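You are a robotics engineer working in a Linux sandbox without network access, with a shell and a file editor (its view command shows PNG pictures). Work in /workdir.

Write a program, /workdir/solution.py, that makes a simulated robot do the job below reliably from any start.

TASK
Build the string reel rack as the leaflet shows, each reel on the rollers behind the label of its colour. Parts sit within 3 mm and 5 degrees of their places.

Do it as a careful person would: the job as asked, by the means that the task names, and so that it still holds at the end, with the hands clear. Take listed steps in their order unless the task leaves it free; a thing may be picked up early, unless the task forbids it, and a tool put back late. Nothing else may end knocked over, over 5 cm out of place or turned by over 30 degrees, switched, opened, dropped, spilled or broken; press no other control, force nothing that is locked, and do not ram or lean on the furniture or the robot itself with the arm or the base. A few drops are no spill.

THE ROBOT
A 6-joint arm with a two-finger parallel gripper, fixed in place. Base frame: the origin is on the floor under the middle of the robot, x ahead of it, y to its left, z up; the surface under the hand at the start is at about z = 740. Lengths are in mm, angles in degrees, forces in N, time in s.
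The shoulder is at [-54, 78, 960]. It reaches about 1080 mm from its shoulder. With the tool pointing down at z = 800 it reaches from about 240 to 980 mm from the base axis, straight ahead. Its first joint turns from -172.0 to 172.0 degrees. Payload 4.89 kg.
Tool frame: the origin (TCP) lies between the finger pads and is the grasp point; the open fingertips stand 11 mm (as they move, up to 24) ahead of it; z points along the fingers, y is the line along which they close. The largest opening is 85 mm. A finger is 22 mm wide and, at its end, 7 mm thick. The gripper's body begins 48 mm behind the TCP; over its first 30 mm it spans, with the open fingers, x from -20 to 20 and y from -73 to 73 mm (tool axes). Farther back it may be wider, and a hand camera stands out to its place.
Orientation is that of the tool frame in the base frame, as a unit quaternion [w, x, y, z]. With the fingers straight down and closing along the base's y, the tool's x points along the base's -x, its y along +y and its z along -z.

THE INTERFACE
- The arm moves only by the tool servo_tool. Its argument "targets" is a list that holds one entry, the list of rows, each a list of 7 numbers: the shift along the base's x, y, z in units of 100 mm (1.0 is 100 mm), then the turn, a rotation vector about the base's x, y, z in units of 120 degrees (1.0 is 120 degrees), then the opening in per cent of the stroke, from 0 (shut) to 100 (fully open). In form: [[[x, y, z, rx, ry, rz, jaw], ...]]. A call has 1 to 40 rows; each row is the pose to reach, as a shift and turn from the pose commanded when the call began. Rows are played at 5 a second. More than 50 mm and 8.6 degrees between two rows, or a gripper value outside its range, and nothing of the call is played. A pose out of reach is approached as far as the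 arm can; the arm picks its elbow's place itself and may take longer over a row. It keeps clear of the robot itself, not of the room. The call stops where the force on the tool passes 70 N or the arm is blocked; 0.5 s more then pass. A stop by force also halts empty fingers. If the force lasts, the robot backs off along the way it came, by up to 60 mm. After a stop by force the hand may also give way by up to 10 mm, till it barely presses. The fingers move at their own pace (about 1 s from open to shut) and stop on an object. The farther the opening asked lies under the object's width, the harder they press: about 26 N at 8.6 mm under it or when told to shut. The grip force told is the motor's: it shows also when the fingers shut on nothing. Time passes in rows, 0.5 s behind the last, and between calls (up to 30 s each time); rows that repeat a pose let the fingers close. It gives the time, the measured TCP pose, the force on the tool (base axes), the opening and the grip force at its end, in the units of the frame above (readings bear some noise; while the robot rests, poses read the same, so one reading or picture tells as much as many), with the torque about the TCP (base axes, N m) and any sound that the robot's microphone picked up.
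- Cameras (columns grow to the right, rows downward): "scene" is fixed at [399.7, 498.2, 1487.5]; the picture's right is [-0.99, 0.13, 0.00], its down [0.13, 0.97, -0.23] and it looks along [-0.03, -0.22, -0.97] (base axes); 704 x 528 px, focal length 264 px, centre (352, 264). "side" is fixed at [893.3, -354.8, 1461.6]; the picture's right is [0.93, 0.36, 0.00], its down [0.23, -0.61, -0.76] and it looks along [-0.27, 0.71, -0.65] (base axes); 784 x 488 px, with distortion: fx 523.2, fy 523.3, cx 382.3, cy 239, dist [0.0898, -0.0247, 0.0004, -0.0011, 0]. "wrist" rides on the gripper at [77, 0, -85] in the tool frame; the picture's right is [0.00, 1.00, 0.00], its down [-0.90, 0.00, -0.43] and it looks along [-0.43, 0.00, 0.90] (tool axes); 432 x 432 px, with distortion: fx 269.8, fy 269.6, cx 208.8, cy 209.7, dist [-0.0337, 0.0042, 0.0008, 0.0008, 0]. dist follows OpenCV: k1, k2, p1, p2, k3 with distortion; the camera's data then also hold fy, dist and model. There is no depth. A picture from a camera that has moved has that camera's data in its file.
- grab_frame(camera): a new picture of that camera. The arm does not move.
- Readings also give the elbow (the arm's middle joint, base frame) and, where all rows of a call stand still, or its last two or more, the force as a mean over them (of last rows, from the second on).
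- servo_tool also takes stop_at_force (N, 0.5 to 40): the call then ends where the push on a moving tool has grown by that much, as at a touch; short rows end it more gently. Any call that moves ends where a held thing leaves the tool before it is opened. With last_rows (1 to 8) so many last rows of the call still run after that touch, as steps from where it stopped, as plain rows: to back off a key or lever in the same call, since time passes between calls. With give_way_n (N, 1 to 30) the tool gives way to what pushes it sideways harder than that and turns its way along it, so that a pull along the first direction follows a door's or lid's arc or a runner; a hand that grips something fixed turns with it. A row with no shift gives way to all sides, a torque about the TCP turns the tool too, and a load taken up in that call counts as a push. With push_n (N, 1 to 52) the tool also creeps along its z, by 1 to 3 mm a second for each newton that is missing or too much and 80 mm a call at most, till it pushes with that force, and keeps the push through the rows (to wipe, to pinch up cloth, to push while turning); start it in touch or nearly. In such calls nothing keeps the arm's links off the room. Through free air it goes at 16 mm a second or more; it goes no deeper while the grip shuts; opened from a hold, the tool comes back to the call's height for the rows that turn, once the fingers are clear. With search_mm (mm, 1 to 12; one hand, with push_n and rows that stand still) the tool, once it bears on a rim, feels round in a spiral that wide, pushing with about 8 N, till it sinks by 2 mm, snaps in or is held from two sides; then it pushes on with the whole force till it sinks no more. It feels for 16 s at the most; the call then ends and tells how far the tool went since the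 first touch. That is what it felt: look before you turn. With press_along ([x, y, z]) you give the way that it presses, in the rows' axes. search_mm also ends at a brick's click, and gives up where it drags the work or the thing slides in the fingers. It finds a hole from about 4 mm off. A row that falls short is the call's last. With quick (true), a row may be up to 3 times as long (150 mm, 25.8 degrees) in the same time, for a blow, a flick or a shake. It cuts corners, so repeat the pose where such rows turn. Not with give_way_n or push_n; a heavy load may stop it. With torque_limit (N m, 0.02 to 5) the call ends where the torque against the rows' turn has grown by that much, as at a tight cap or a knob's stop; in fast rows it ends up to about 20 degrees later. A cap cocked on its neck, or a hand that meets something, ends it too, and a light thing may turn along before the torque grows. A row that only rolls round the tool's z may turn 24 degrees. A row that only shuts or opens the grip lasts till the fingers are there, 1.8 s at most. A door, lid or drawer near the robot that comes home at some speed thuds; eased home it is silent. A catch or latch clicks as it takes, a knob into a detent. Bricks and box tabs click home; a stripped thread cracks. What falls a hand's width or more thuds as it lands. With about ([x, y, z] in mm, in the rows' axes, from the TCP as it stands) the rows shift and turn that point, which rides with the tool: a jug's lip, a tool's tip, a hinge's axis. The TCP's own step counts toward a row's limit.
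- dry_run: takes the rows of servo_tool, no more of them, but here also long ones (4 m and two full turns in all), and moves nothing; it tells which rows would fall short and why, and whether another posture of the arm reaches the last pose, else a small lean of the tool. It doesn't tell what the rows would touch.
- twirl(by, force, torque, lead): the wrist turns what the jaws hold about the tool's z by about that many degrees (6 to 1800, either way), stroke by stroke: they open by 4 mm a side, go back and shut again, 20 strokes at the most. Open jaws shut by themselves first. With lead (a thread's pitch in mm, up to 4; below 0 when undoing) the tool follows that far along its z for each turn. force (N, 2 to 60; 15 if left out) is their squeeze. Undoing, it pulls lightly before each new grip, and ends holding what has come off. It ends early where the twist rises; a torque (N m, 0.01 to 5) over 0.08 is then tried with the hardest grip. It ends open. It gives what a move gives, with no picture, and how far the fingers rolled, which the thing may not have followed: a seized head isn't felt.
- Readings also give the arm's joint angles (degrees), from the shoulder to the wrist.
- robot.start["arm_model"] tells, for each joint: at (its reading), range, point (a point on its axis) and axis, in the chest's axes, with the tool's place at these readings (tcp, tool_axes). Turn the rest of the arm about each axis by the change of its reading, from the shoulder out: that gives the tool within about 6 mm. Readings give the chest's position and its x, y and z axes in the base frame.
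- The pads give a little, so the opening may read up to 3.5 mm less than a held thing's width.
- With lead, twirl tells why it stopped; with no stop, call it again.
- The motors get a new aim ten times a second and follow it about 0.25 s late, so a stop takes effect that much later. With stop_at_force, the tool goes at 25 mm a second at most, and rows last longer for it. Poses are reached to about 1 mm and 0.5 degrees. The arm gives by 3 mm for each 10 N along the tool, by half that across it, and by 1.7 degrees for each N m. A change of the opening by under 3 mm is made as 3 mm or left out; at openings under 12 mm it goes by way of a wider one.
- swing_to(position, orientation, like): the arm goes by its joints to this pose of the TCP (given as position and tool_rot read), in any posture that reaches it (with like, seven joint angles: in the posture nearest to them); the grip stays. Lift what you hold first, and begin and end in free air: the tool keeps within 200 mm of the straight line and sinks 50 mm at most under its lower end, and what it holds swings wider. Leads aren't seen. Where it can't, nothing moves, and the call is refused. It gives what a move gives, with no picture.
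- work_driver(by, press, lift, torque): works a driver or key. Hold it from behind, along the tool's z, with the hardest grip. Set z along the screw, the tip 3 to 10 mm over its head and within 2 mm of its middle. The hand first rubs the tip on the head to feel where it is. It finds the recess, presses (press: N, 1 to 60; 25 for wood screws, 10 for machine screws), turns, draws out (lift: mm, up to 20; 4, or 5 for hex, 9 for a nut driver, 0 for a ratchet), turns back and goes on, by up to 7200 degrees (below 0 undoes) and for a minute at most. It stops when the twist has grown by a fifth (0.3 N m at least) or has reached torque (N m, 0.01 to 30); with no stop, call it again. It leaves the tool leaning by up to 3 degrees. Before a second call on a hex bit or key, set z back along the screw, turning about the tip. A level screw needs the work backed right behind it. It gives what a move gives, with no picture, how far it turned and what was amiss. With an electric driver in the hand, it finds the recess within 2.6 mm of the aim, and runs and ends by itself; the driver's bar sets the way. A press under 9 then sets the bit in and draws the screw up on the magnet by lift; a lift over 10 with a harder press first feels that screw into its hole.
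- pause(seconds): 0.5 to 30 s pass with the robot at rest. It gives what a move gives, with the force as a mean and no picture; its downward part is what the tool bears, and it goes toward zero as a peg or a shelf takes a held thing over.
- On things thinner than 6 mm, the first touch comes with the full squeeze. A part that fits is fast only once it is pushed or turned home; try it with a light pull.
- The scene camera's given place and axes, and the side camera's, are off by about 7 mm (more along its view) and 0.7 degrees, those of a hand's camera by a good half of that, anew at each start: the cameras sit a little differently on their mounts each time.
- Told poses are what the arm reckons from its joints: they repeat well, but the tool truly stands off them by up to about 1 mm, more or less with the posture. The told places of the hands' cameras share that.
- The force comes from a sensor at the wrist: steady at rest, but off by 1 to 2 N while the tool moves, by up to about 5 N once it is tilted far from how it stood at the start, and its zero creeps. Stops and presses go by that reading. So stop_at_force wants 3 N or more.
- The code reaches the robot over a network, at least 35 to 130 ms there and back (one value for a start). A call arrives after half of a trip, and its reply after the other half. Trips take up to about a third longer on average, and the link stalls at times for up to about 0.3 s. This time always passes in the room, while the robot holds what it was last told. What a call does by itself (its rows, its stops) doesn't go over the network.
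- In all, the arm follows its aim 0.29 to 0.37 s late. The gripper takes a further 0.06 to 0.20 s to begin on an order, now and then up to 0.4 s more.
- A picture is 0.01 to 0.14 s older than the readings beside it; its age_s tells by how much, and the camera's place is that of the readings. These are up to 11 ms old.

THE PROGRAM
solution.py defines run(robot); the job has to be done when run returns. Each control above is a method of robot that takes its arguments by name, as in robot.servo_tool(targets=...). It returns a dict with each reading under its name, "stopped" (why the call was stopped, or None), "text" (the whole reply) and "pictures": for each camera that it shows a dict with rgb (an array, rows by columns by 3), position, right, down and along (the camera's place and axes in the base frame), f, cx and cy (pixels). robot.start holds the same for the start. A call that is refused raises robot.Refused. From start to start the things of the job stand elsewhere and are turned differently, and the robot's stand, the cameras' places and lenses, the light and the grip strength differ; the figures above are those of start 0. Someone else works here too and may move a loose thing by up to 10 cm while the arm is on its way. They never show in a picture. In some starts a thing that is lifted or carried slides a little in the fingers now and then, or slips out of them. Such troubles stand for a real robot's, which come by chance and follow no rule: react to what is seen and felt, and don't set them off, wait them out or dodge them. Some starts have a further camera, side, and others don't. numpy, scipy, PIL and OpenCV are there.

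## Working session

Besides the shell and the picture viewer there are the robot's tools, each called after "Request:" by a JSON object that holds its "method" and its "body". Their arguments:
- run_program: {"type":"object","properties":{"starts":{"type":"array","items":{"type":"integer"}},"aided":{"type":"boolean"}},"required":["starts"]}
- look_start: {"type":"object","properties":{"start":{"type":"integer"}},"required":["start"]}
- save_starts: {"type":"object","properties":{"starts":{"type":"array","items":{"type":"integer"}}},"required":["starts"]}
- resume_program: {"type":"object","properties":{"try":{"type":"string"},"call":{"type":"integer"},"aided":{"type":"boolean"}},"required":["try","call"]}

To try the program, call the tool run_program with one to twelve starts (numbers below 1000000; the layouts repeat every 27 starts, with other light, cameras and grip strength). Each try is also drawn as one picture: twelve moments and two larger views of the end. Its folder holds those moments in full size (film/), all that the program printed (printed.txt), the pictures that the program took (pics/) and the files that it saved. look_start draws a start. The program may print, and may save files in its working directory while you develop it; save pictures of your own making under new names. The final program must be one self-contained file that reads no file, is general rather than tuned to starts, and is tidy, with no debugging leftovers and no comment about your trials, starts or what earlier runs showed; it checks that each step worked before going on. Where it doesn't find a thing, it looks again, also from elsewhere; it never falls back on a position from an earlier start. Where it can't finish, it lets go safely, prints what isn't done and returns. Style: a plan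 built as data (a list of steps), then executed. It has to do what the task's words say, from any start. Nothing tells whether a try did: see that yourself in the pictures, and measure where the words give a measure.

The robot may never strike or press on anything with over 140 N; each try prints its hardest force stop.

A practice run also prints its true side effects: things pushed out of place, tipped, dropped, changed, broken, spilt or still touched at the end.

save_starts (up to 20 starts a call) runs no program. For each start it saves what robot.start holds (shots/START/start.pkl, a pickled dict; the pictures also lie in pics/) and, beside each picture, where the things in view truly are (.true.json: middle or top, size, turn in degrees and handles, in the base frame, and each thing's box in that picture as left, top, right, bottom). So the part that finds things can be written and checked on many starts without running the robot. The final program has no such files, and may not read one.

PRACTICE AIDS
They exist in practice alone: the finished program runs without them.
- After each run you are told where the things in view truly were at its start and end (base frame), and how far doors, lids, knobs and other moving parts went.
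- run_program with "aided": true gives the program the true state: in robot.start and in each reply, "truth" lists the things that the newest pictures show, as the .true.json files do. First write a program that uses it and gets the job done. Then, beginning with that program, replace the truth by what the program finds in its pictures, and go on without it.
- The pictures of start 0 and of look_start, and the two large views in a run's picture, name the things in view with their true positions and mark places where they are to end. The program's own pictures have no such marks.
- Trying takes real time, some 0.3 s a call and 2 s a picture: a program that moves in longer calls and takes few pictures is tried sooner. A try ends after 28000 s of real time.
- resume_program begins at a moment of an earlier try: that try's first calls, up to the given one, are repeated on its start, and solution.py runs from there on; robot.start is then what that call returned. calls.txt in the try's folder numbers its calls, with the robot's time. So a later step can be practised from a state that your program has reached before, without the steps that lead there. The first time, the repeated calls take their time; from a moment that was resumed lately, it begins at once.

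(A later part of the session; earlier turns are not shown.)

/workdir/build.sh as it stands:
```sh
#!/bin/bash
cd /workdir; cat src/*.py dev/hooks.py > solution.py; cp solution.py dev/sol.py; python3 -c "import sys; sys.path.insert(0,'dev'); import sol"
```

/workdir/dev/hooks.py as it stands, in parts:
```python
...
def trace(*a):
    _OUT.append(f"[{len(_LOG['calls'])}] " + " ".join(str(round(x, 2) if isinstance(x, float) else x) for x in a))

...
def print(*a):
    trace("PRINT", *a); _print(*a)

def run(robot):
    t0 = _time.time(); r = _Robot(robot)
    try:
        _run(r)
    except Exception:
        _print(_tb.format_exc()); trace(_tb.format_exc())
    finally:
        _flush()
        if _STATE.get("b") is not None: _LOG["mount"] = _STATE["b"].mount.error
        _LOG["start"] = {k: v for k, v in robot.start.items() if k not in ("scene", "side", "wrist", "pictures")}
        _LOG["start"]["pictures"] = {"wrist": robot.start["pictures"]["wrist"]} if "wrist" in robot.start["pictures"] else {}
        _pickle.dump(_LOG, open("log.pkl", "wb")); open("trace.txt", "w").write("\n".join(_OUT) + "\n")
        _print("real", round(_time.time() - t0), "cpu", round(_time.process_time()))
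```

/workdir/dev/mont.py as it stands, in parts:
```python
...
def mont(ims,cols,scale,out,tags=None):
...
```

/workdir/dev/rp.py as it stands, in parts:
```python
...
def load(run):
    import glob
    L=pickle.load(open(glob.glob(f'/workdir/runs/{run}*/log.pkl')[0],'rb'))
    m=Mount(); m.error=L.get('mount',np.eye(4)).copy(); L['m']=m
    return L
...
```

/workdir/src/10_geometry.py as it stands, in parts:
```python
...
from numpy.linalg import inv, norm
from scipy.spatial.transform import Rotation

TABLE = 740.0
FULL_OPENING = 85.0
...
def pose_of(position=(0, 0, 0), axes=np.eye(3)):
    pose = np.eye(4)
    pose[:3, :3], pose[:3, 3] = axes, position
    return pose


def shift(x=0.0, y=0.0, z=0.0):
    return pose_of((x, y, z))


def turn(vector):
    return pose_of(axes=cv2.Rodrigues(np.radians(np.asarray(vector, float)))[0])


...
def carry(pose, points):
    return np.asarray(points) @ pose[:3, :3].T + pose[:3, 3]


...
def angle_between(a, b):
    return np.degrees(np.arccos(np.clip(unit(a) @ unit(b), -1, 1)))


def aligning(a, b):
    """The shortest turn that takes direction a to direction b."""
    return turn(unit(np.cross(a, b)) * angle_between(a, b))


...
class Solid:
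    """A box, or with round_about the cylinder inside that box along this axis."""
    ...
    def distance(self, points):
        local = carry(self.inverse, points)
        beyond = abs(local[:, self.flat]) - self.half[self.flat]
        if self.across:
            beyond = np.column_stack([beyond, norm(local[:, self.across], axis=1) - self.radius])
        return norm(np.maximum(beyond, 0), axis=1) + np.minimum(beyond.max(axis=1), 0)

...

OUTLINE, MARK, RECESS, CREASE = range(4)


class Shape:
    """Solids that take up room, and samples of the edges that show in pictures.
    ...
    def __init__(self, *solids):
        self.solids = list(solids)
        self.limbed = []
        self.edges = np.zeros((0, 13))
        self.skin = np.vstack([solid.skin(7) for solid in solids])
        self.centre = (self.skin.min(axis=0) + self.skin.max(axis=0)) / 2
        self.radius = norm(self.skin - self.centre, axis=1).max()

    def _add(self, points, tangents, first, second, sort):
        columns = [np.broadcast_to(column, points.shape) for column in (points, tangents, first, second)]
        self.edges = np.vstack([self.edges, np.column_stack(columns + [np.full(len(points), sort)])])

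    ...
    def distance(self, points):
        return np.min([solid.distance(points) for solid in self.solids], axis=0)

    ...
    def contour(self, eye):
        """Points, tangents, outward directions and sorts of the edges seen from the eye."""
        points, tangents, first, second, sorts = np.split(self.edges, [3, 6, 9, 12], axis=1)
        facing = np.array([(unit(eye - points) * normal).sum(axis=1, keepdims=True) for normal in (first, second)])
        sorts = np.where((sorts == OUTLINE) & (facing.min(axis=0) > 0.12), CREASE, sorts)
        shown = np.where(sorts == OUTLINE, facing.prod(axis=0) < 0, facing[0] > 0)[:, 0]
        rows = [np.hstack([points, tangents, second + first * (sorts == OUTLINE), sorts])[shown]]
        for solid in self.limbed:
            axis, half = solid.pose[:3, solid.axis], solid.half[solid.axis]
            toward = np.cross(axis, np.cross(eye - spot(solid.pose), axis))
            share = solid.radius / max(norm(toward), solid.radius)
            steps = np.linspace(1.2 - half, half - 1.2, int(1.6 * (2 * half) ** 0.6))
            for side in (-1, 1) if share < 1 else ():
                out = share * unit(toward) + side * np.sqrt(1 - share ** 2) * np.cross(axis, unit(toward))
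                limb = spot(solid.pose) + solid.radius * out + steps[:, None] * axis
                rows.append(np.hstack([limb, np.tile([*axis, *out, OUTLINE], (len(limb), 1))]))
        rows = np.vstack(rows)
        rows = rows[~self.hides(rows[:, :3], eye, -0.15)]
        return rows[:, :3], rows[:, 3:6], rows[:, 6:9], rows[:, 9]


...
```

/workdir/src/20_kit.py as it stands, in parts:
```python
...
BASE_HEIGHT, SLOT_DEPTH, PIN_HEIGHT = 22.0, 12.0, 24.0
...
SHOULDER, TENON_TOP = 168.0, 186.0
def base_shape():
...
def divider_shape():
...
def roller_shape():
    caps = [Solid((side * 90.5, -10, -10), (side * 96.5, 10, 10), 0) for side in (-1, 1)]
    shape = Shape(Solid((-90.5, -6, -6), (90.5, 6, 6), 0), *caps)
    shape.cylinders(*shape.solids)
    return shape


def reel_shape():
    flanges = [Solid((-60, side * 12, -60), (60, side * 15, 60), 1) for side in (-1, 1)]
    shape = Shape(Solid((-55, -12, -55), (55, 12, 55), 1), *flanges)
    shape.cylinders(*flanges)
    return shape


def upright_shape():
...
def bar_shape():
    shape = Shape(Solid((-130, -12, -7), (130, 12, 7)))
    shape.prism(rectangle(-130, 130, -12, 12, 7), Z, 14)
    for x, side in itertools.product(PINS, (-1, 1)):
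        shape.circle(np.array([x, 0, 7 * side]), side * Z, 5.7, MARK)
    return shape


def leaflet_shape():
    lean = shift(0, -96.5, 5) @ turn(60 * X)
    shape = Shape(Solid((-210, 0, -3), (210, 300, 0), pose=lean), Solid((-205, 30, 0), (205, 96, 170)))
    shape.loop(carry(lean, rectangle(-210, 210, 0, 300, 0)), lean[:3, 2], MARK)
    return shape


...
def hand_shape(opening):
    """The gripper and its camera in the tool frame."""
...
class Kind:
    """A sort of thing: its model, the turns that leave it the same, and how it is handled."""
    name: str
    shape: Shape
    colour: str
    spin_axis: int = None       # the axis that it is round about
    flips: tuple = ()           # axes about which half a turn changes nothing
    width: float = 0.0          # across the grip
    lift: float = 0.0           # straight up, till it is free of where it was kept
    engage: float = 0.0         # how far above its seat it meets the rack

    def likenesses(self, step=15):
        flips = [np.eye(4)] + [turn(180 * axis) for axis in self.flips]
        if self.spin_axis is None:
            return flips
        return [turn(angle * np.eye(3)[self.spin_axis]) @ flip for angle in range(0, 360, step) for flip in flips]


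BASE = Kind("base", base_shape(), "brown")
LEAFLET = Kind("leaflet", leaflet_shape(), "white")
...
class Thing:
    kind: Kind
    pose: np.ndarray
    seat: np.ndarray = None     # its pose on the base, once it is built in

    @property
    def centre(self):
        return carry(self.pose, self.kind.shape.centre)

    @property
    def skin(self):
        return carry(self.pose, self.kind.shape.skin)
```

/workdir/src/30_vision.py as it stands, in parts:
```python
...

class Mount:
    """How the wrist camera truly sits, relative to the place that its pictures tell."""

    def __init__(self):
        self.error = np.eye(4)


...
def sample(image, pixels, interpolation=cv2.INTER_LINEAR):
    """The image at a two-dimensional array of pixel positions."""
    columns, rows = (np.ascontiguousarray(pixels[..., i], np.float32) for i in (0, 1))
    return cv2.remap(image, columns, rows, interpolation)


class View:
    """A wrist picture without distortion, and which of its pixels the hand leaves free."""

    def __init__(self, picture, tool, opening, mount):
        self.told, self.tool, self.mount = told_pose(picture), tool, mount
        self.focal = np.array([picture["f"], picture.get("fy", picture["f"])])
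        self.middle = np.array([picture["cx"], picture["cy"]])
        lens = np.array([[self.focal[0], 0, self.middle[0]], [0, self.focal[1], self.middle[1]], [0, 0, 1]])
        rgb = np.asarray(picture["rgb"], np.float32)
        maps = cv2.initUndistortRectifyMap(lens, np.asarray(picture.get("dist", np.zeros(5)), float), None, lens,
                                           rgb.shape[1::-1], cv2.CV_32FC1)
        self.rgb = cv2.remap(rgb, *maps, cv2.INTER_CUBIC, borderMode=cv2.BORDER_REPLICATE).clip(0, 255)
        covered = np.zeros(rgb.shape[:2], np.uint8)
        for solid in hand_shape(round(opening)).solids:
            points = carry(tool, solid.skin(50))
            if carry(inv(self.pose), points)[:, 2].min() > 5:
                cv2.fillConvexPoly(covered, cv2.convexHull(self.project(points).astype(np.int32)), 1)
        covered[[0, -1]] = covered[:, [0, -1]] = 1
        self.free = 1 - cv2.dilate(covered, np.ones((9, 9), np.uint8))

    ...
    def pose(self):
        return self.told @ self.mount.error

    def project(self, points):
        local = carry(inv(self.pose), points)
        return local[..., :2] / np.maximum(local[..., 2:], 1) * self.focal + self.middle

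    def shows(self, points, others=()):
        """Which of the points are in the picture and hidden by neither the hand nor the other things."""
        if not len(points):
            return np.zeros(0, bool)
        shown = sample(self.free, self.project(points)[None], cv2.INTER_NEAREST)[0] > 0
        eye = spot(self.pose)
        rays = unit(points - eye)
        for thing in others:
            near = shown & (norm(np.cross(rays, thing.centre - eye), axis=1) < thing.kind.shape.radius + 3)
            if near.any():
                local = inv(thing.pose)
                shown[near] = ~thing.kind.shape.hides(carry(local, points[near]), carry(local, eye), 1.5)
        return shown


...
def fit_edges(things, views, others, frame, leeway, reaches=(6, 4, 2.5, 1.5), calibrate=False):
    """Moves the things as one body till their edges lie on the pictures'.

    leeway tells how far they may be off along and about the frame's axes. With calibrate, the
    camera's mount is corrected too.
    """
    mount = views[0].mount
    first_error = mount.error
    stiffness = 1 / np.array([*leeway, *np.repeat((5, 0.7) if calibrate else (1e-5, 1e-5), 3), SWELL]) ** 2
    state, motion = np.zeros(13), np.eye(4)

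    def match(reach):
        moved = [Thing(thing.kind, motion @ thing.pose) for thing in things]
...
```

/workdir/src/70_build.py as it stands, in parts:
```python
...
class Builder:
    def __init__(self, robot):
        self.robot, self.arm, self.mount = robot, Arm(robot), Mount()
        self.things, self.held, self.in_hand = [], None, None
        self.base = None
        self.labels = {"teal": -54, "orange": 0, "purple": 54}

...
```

View /workdir/dev/a.png

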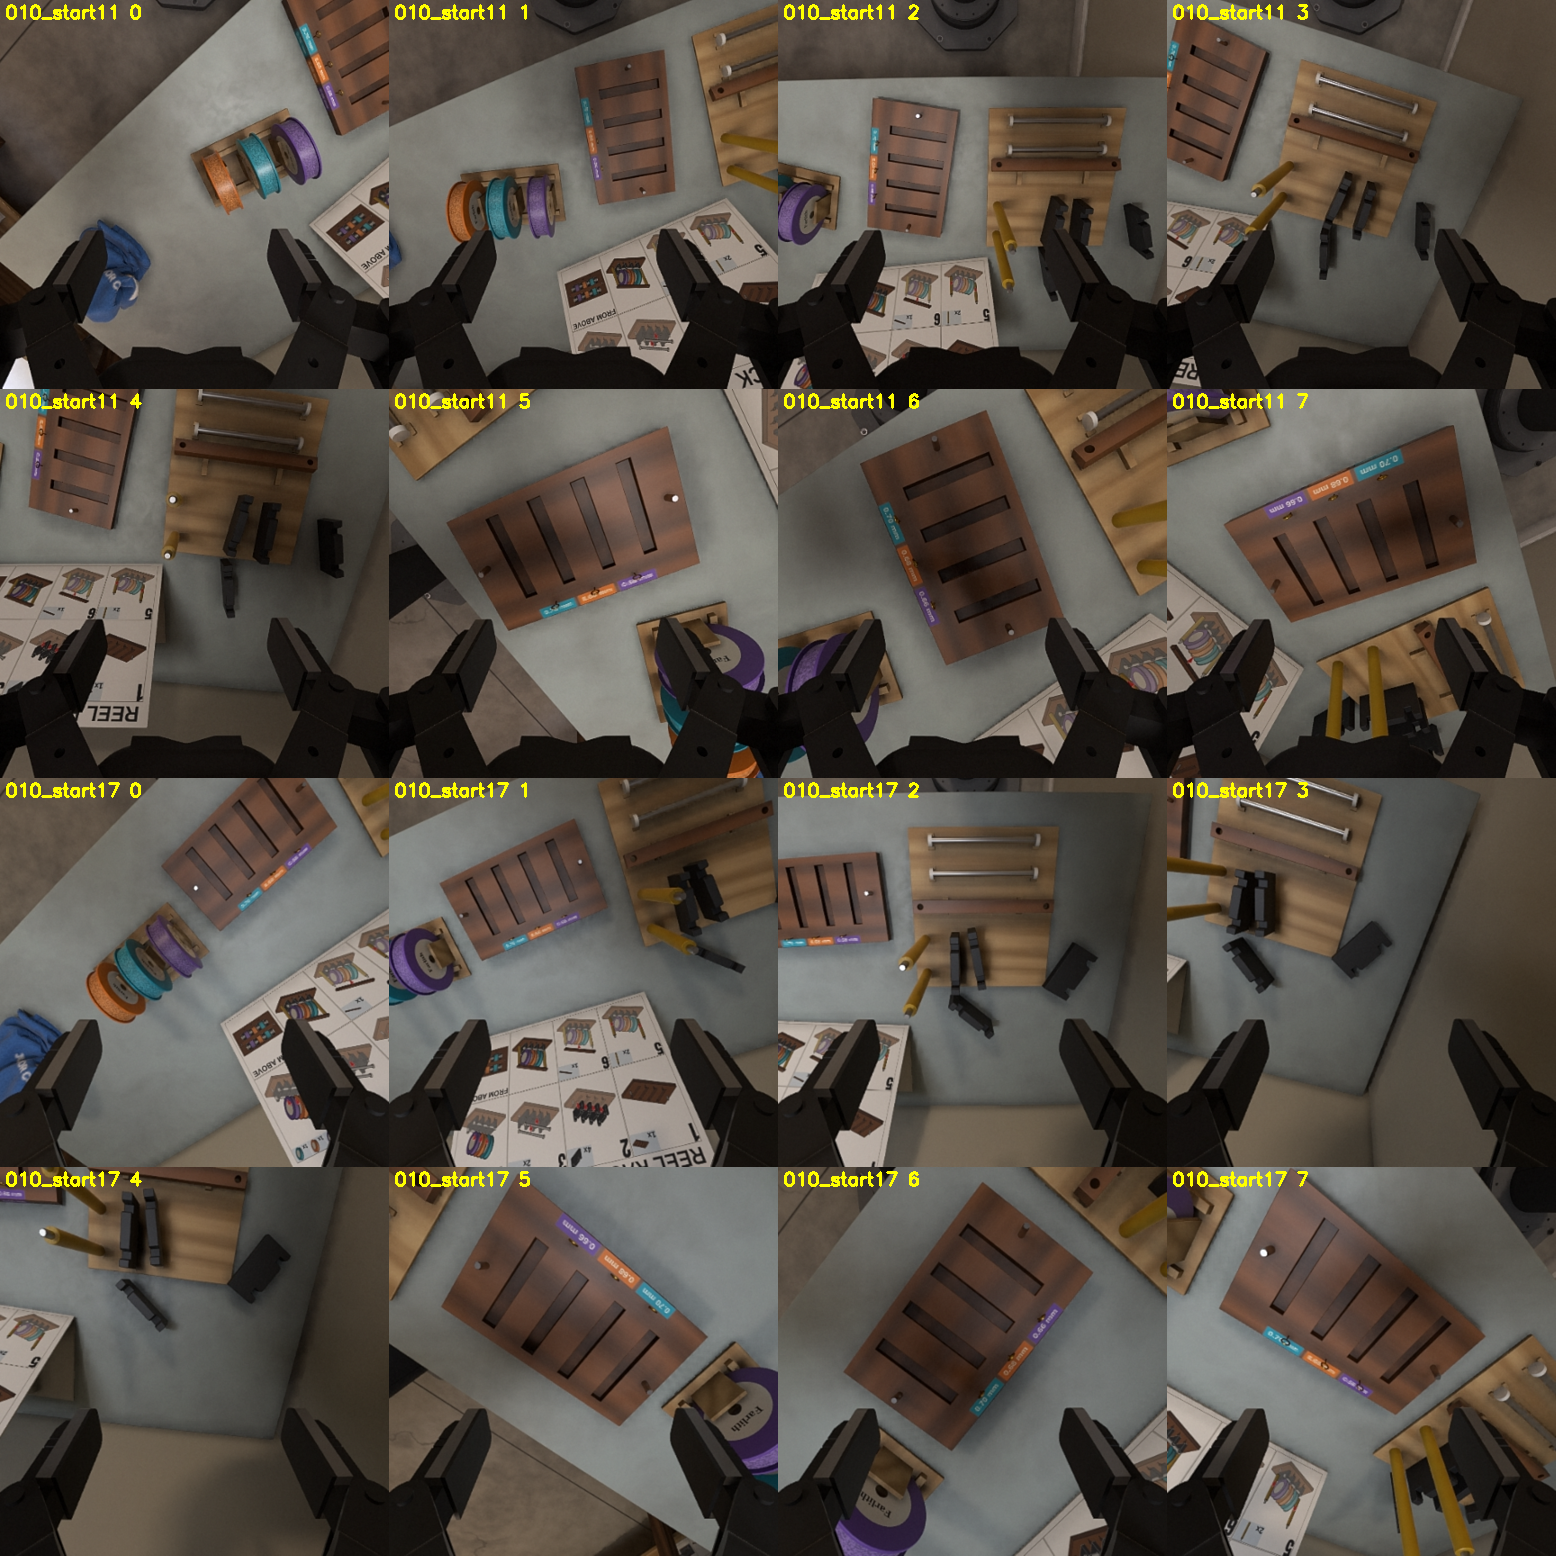

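```bash
cd /workdir && python3 - <<'EOF'
import re
p='src/10_geometry.py'; s=open(p).read()
s=s.replace('''        self.radius = norm(self.skin - self.centre, axis=1).max()

''','''        self.radius = norm(self.skin - self.centre, axis=1).max()
        inside = qmc.scale(qmc.Halton(3, scramble=False).random(10000), self.skin.min(axis=0), self.skin.max(axis=0))
        self.core = inside[self.distance(inside) < -min(2.5, solids[0].half.min() / 2)][:60]

''')
s=s.replace("from scipy.spatial.transform import Rotation\n","from scipy.spatial.transform import Rotation\nfrom scipy.stats import qmc\n")
s=s.replace('''        shown = np.where(sorts == OUTLINE, facing.prod(axis=0) < 0, facing[0] > 0)[:, 0]
''','''        shown = np.where(sorts == OUTLINE, facing.prod(axis=0) < 0, facing[0] > 0)[:, 0]
        points = points - BEVEL * (sorts == CREASE) * np.where(facing[0] > facing[1], second, first)
''')
s=s.replace("OUTLINE, MARK, RECESS, CREASE = range(4)\n","OUTLINE, MARK, RECESS, CREASE = range(4)\nBEVEL = 0.35\n")
open(p,'w').write(s)

p='src/30_vision.py'; s=open(p).read()
s=s.replace('''class Mount:
    """How the wrist camera truly sits, relative to the place that its pictures tell."""

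    def __init__(self):
        self.error = np.eye(4)
''','''COLOURS = {     # hue and saturation, from and to, in a picture whose table is grey
    "brown": (-5, 24.5, 0.16, 0.72), "orange": (16, 28, 0.42, 0.9), "yellow": (31, 55, 0.58, 1.1),
    "teal": (175, 206, 0.22, 1.1), "purple": (245, 305, 0.14, 1.1), "white": (-30, 35, 0.045, 0.17)}


class Camera:
    """What is learnt about the wrist camera: how it sits off its told place, and how it tints the table."""

    def __init__(self):
        self.error, self.tint = np.eye(4), np.ones(3)
''')
s=s.replace('''class View:
''','''def band(values, low, high, softness):
    return np.clip(np.minimum(values - low, high - values) / softness + 0.5, 0, 1)


class View:
''')
a=s.index("        covered = np.zeros(rgb.shape[:2]"); b=s.index("    @property\n    def pose")
s=s[:a]+'''        covered = self.silhouette(hand_shape(round(opening)), tool)
        covered[[0, -1]] = covered[:, [0, -1]] = 1
        self.free = 1 - cv2.dilate(covered, np.ones((9, 9), np.uint8))
        self.colour = functools.lru_cache(maxsize=None)(self._colour)

'''+s[b:]
s=s.replace('''    def shows(self, points''','''    def silhouette(self, shape, pose):
        covered = np.zeros(self.rgb.shape[:2], np.uint8)
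        for solid in shape.solids:
            points = carry(pose, solid.skin(20))
            points = points[carry(inv(self.pose), points)[:, 2] > 20]
            if len(points):
                cv2.fillConvexPoly(covered, cv2.convexHull(self.project(points).round().astype(np.int32)), 1)
        return covered

    def filtered(self, image, operation, size):
        """Opens or closes the image with a square that measures this size on the table."""
        side = int(size * self.focal[0] / max(self.pose[2, 3] - TABLE - 20, 100)) | 1
        return cv2.morphologyEx(image, operation, np.ones((side, side), np.uint8))

    def _colour(self, name):
        """How well each pixel goes with a colour, from 0 to 1."""
        rgb = cv2.GaussianBlur(self.rgb / self.mount.tint.astype(np.float32), (0, 0), 0.8)
        hue, saturation, value = cv2.split(cv2.cvtColor(rgb, cv2.COLOR_RGB2HSV))
        if name in COLOURS:
            first, last, pale, deep = COLOURS[name]
            return band((hue + 45) % 360 - 45, first, last, 3) * band(saturation, pale, deep, 0.01 + pale / 6)
        black = band(value / (self.filtered(value, cv2.MORPH_CLOSE, 130) + 1), -1, 0.6, 0.15) * band(saturation * value, -20, 12, 6)
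        if name == "black":
            return black
        grey = band(saturation, -1, 0.29, 0.1)
        gleam = band(value / (self.filtered(value, cv2.MORPH_OPEN, 14) + 1), 1.25, 100, 0.2)
        return np.maximum(grey - self.filtered(grey, cv2.MORPH_OPEN, 22), grey * self.filtered(gleam, cv2.MORPH_DILATE, 6))

    def shows(self, points''')
s=s.replace("mount","camera").replace("camera's camera","camera's mount")
open(p,'w').write(s)

open('src/40_finding.py','w').write('''

# ---------------------------------------------------------------- finding

AREA = np.array([(-300.0, -700.0), (1150.0, 1150.0)])


def table_points(spacing):
    """A grid on the table, as far as the arm may work there."""
    points = np.array([(x, y, TABLE) for x in np.arange(*AREA[:, 0], spacing) for y in np.arange(*AREA[:, 1], spacing)])
    return points[abs(norm(points[:, :2], axis=1) - 650) < 250]


def table_tint(views):
    """The commonest greyish tint at the table's level."""
    points = table_points(10)
    pixels = np.vstack([view.at(view.rgb, points)[view.shows(points)] for view in views]) + 1
    tints = pixels / pixels.mean(axis=1, keepdims=True)
    tints = tints[norm(tints - 1, axis=1) < 0.2]
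    crowds = [tints[norm(tints - tint, axis=1) < 0.035] for tint in tints[::20]]
    return max(crowds, key=len).mean(axis=0) if crowds else np.ones(3)


def colour_votes(kind, view, known):
    """For each pixel, how it speaks for or against showing such a thing. Known things say nothing."""
    fits = view.colour(kind.colour)
    if kind is BAR:
        fits = fits - view.filtered(fits, cv2.MORPH_OPEN, 45)
    untold = view.free.copy()
    for thing in known:
        if thing.kind is not BASE or kind.colour in ("brown", "orange"):
            untold &= 1 - cv2.dilate(view.silhouette(thing.kind.shape, thing.pose), np.ones((3, 3), np.uint8))
    doubt = 0.4 if kind in (ROLLER, LEAFLET) else 0.65
    return (fits - doubt) / (1 - doubt) * untold


def likely_poses(kind, views, known, count):
    """Poses of rest in which the thing would show its colour in many of the views."""
    shape, cell = kind.shape, 3.0 if kind.width else 8.0
    rests = [turn(vector) @ pose_of(-shape.centre) for vector in kind.rests]
    rests = [turn(yaw * Z) @ shift(z=TABLE + floor - carry(rest, shape.skin)[:, 2].min()) @ rest
             for rest in rests for floor in kind.floors for yaw in np.arange(0, 360, 90 * cell / shape.radius)]
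    steps = np.array([np.round((carry(rest, shape.core) - TABLE * Z) / cell) for rest in rests], int)
    size = np.ceil((AREA[1] - AREA[0]) / cell).astype(int)
    volume = np.zeros((steps[..., 2].max() + 1, *size[::-1]), np.float32)
    for view in views:
        votes = colour_votes(kind, view, known).astype(np.float32)
        for level, layer in enumerate(volume):
            plane = np.array([[cell, 0, AREA[0, 0]], [0, cell, AREA[0, 1]], [0, 0, TABLE + level * cell], [0, 0, 1]])
            layer += cv2.warpPerspective(votes, view.lens @ inv(view.pose)[:3] @ plane, tuple(size),
                                         flags=cv2.WARP_INVERSE_MAP | cv2.INTER_LINEAR)
    hopeful = [np.flatnonzero(layer > 0.5) for layer in volume]
    trials = []
    for rest, step in zip(rests, steps):
        cells = hopeful[round(step[:, 2].mean())]
        scores = volume.take(cells[:, None] + step @ (1, size[0], size.prod()), mode="clip").mean(axis=1)
        places = np.column_stack([cells % size[0], cells // size[0]]) * cell + AREA[0]
        while len(scores) and scores.max() > 0.6:
            place = places[scores.argmax()]
            trials.append((scores.max(), shift(*place) @ rest))
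            scores[norm(places - place, axis=1) < 6 * cell] = 0
    trials = np.array([pose for _, pose in sorted(trials, key=lambda trial: -trial[0])[:5000]]).reshape(-1, 4, 4)
    poses = []
    while len(trials) and len(poses) < count:
        poses.append(trials[0])
        relative = inv(trials[0]) @ trials
        cores = np.einsum("nij,kj->nki", relative[:, :3, :3], shape.core) + relative[:, None, :3, 3]
        trials = trials[shape.distance(cores.reshape(-1, 3)).reshape(len(trials), -1).max(axis=1) > 3 * cell]
    return poses


def colour_share(thing, views, others):
    """The share of the thing's visible body that has its colour."""
    core = carry(thing.pose, thing.kind.shape.core)
    fits = np.concatenate([view.at(view.colour(thing.kind.colour), core)[view.shows(core, others)] for view in views])
    return fits.sum() / (len(fits) + 5)


def levelled(thing, limit):
    """The thing's pose with a tilt of less than the limit taken out."""
    sides = [side * axis for axis in thing.pose[:3, :3].T for side in (-1, 1)]
    top = max(sides, key=lambda side: side[2])
    if thing.kind.spin_axis is not None and abs(thing.pose[2, thing.kind.spin_axis]) < 0.7:
        axis = thing.pose[:3, thing.kind.spin_axis]
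        top = np.cross(axis, np.cross(Z, axis))
    if angle_between(top, Z) > limit:
        return None
    return pose_of(thing.centre) @ aligning(top, Z) @ pose_of(-thing.centre) @ thing.pose


def sharpen(thing, views, others):
    """Lays a roughly placed thing on the views. Gives how well they bear it out, from 0 to 1."""
    views = [view for view in views if view.shows(carry(thing.pose, thing.kind.shape.core)).any()]
    if len(views) < 2:
        return 0.0
    leeway = (5, 5, 4, 8, 8, 5) if thing.kind.width else (15, 15, 0.3, 0.05, 0.05, 5)
    fit = fit_edges([thing], views, others, pose_of(thing.centre), leeway, (5, 3, 2) if thing.kind.width else (14, 9, 6, 4))
    thing.pose = fit.motion @ thing.pose
    level = levelled(thing, 2.5)
    if level is not None:
        thing.pose = level
        fit = fit_edges([thing], views, others, pose_of(thing.centre), (*leeway[:3], 0.01, 0.01, 2), (2, 1.5))
        thing.pose = fit.motion @ thing.pose
    thing.dbg = (round(fit.support, 2), fit.samples, round(colour_share(thing, views, others), 2))
    return fit.support * fit.samples / (fit.samples + 15) * np.sqrt(colour_share(thing, views, others))


def overlap(thing, others):
    core = carry(thing.pose, thing.kind.shape.core)
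    return any((other.kind.shape.distance(carry(inv(other.pose), core)) < 0).any() for other in others)


def find(kind, count, views, known, least=0.5):
    """Up to count things of a kind that the views show besides the known ones."""
    found = []
    while len(found) < count:
        others, centre = known + found, pose_of(kind.shape.centre)
        twins = [np.eye(4)] + [centre @ turn(180 * axis) @ inv(centre) for axis in kind.near_flips]
        trials = [Thing(kind, pose @ twin) for pose in likely_poses(kind, views, others, 10) for twin in twins]
        merits = [sharpen(thing, views, others) * (not overlap(thing, others)) for thing in trials]
        trace("find", kind.name, [(round(m, 2), t.centre.round().tolist()) for m, t in zip(merits, trials)])
        if max(merits, default=0) < least:
            break
        found.append(trials[np.argmax(merits)])
        found[-1].dbg += (round(max(merits), 2), int(np.argmax(merits)))
    return found
''')

p='src/30_vision.py'; s=open(p).read()
s=s.replace("        lens = np.array([[","        self.lens = lens = np.array([[")
s=s.replace('''    def silhouette(self''','''    def at(self, image, points):
        return sample(image, self.project(points)[None])[0]

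    def silhouette(self''')
open(p,'w').write(s)

p='src/20_kit.py'; s=open(p).read()
s=s.replace('''    engage: float = 0.0         # how far above its seat it meets the rack
''','''    engage: float = 0.0         # how far above its seat it meets the rack
    near_flips: tuple = ()      # axes about which half a turn changes little
    rests: tuple = (0 * X,)     # turns in which it may be found
    floors: tuple = (0,)        # heights over the table at which it may be found
''')
a=s.index('BASE = Kind('); b=s.index("KIT = {")
s=s[:a]+'''ROLLED = tuple(angle * X for angle in (0, 30, 60, 90))
BASE = Kind("base", base_shape(), "brown", near_flips=(Z,))
LEAFLET = Kind("leaflet", leaflet_shape(), "white", floors=(3.5,))
DIVIDER = Kind("divider", divider_shape(), "black", None, (Z,), 16, 70, SLOT_DEPTH, (X,), ROLLED + (90 * Y,), (0, 8, 22))
ROLLER = Kind("roller", roller_shape(), "steel", 0, (Z,), 12, 40, 20, floors=(0, 8, 16))
UPRIGHT = Kind("upright", upright_shape(), "yellow", 2, (), 20, 70, PIN_HEIGHT, (X,), ROLLED[::3], (0, 8, 22))
BAR = Kind("top bar", bar_shape(), "brown", None, (X, Y, Z), 24, 40, TENON_TOP - SHOULDER, (), ROLLED, (0, 8, 16))
REELS = {colour: Kind(f"{colour} reel", reel_shape(), colour, 1, (Z,), 30, 75, 14, (), ROLLED[::3], (0, 8))
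         for colour in ("teal", "purple", "orange")}
'''+s[b:]
s=s.replace('''    shape = Shape(Solid((-210, 0, -3), (210, 300, 0), pose=lean), Solid((-205, 30, 0), (205, 96, 170)))
''','''    shape = Shape(Solid((-210, 0, -3), (210, 300, 0), pose=lean))
    shape.solids.append(Solid((-205, 30, 0), (205, 96, 170)))
''')
open(p,'w').write(s)
for p in ('src/70_build.py','dev/rp.py','dev/hooks.py'):
    s=open(p).read(); s=s.replace("Mount()","Camera()").replace("self.mount","self.camera").replace('"].mount','"].camera'); open(p,'w').write(s)
EOF
./build.sh; cd dev; cat > t.py <<'EOF'
from rp import *
import glob
runs=[r.split('/')[-1] for r in sorted(glob.glob('../runs/008*')+glob.glob('../runs/009*')+glob.glob('../runs/010*'))]
ims=[];tags=[]
pal=dict(brown=(150,60,30),orange=(255,140,0),yellow=(255,255,0),teal=(0,200,200),purple=(160,0,255),white=(255,255,255),black=(255,0,0),steel=(0,255,0))
for r in runs:
    L=load(r); vs=[view(L,i) for i in range(8)]; L['m'].tint=table_tint(vs[:5]); print(r,L['m'].tint.round(3).tolist())
    v=vs[2]; im=v.rgb*0.0+40
    for n,c in pal.items():
        e=(v.colour(n)*v.free)[...,None]; im=im*(1-e)+e*c
    ims.append(im.astype(np.uint8)); tags.append(r)
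mont(ims,4,0.9,'a.png',tags)
EOF
python3 t.py
```

```text
008_start0 [0.984000027179718, 1.00600004196167, 1.0099999904632568]
009_start1 [1.003000020980835, 1.0069999694824219, 0.9900000095367432]
009_start2 [1.0390000343322754, 1.027999997138977, 0.9330000281333923]
010_start11 [1.031999945640564, 1.0160000324249268, 0.953000009059906]
010_start13 [1.0169999599456787, 1.0180000066757202, 0.9649999737739563]
010_start15 [1.062000036239624, 1.0440000295639038, 0.8949999809265137]
010_start16 [1.0549999475479126, 1.0360000133514404, 0.9079999923706055]
010_start17 [0.9950000047683716, 1.0149999856948853, 0.9900000095367432]
010_start23 [1.0049999952316284, 1.0269999504089355, 0.9679999947547913]
010_start24 [1.0140000581741333, 1.0269999504089355, 0.9589999914169312]
010_start26 [1.0230000019073486, 1.0269999504089355, 0.949999988079071]
010_start3 [1.0609999895095825, 1.0260000228881836, 0.9129999876022339]
010_start6 [1.1139999628067017, 1.034999966621399, 0.8510000109672546]
010_start7 [1.062999963760376, 1.034000039100647, 0.902999997138977]
010_start8 [1.0369999408721924, 1.0269999504089355, 0.9359999895095825]
```

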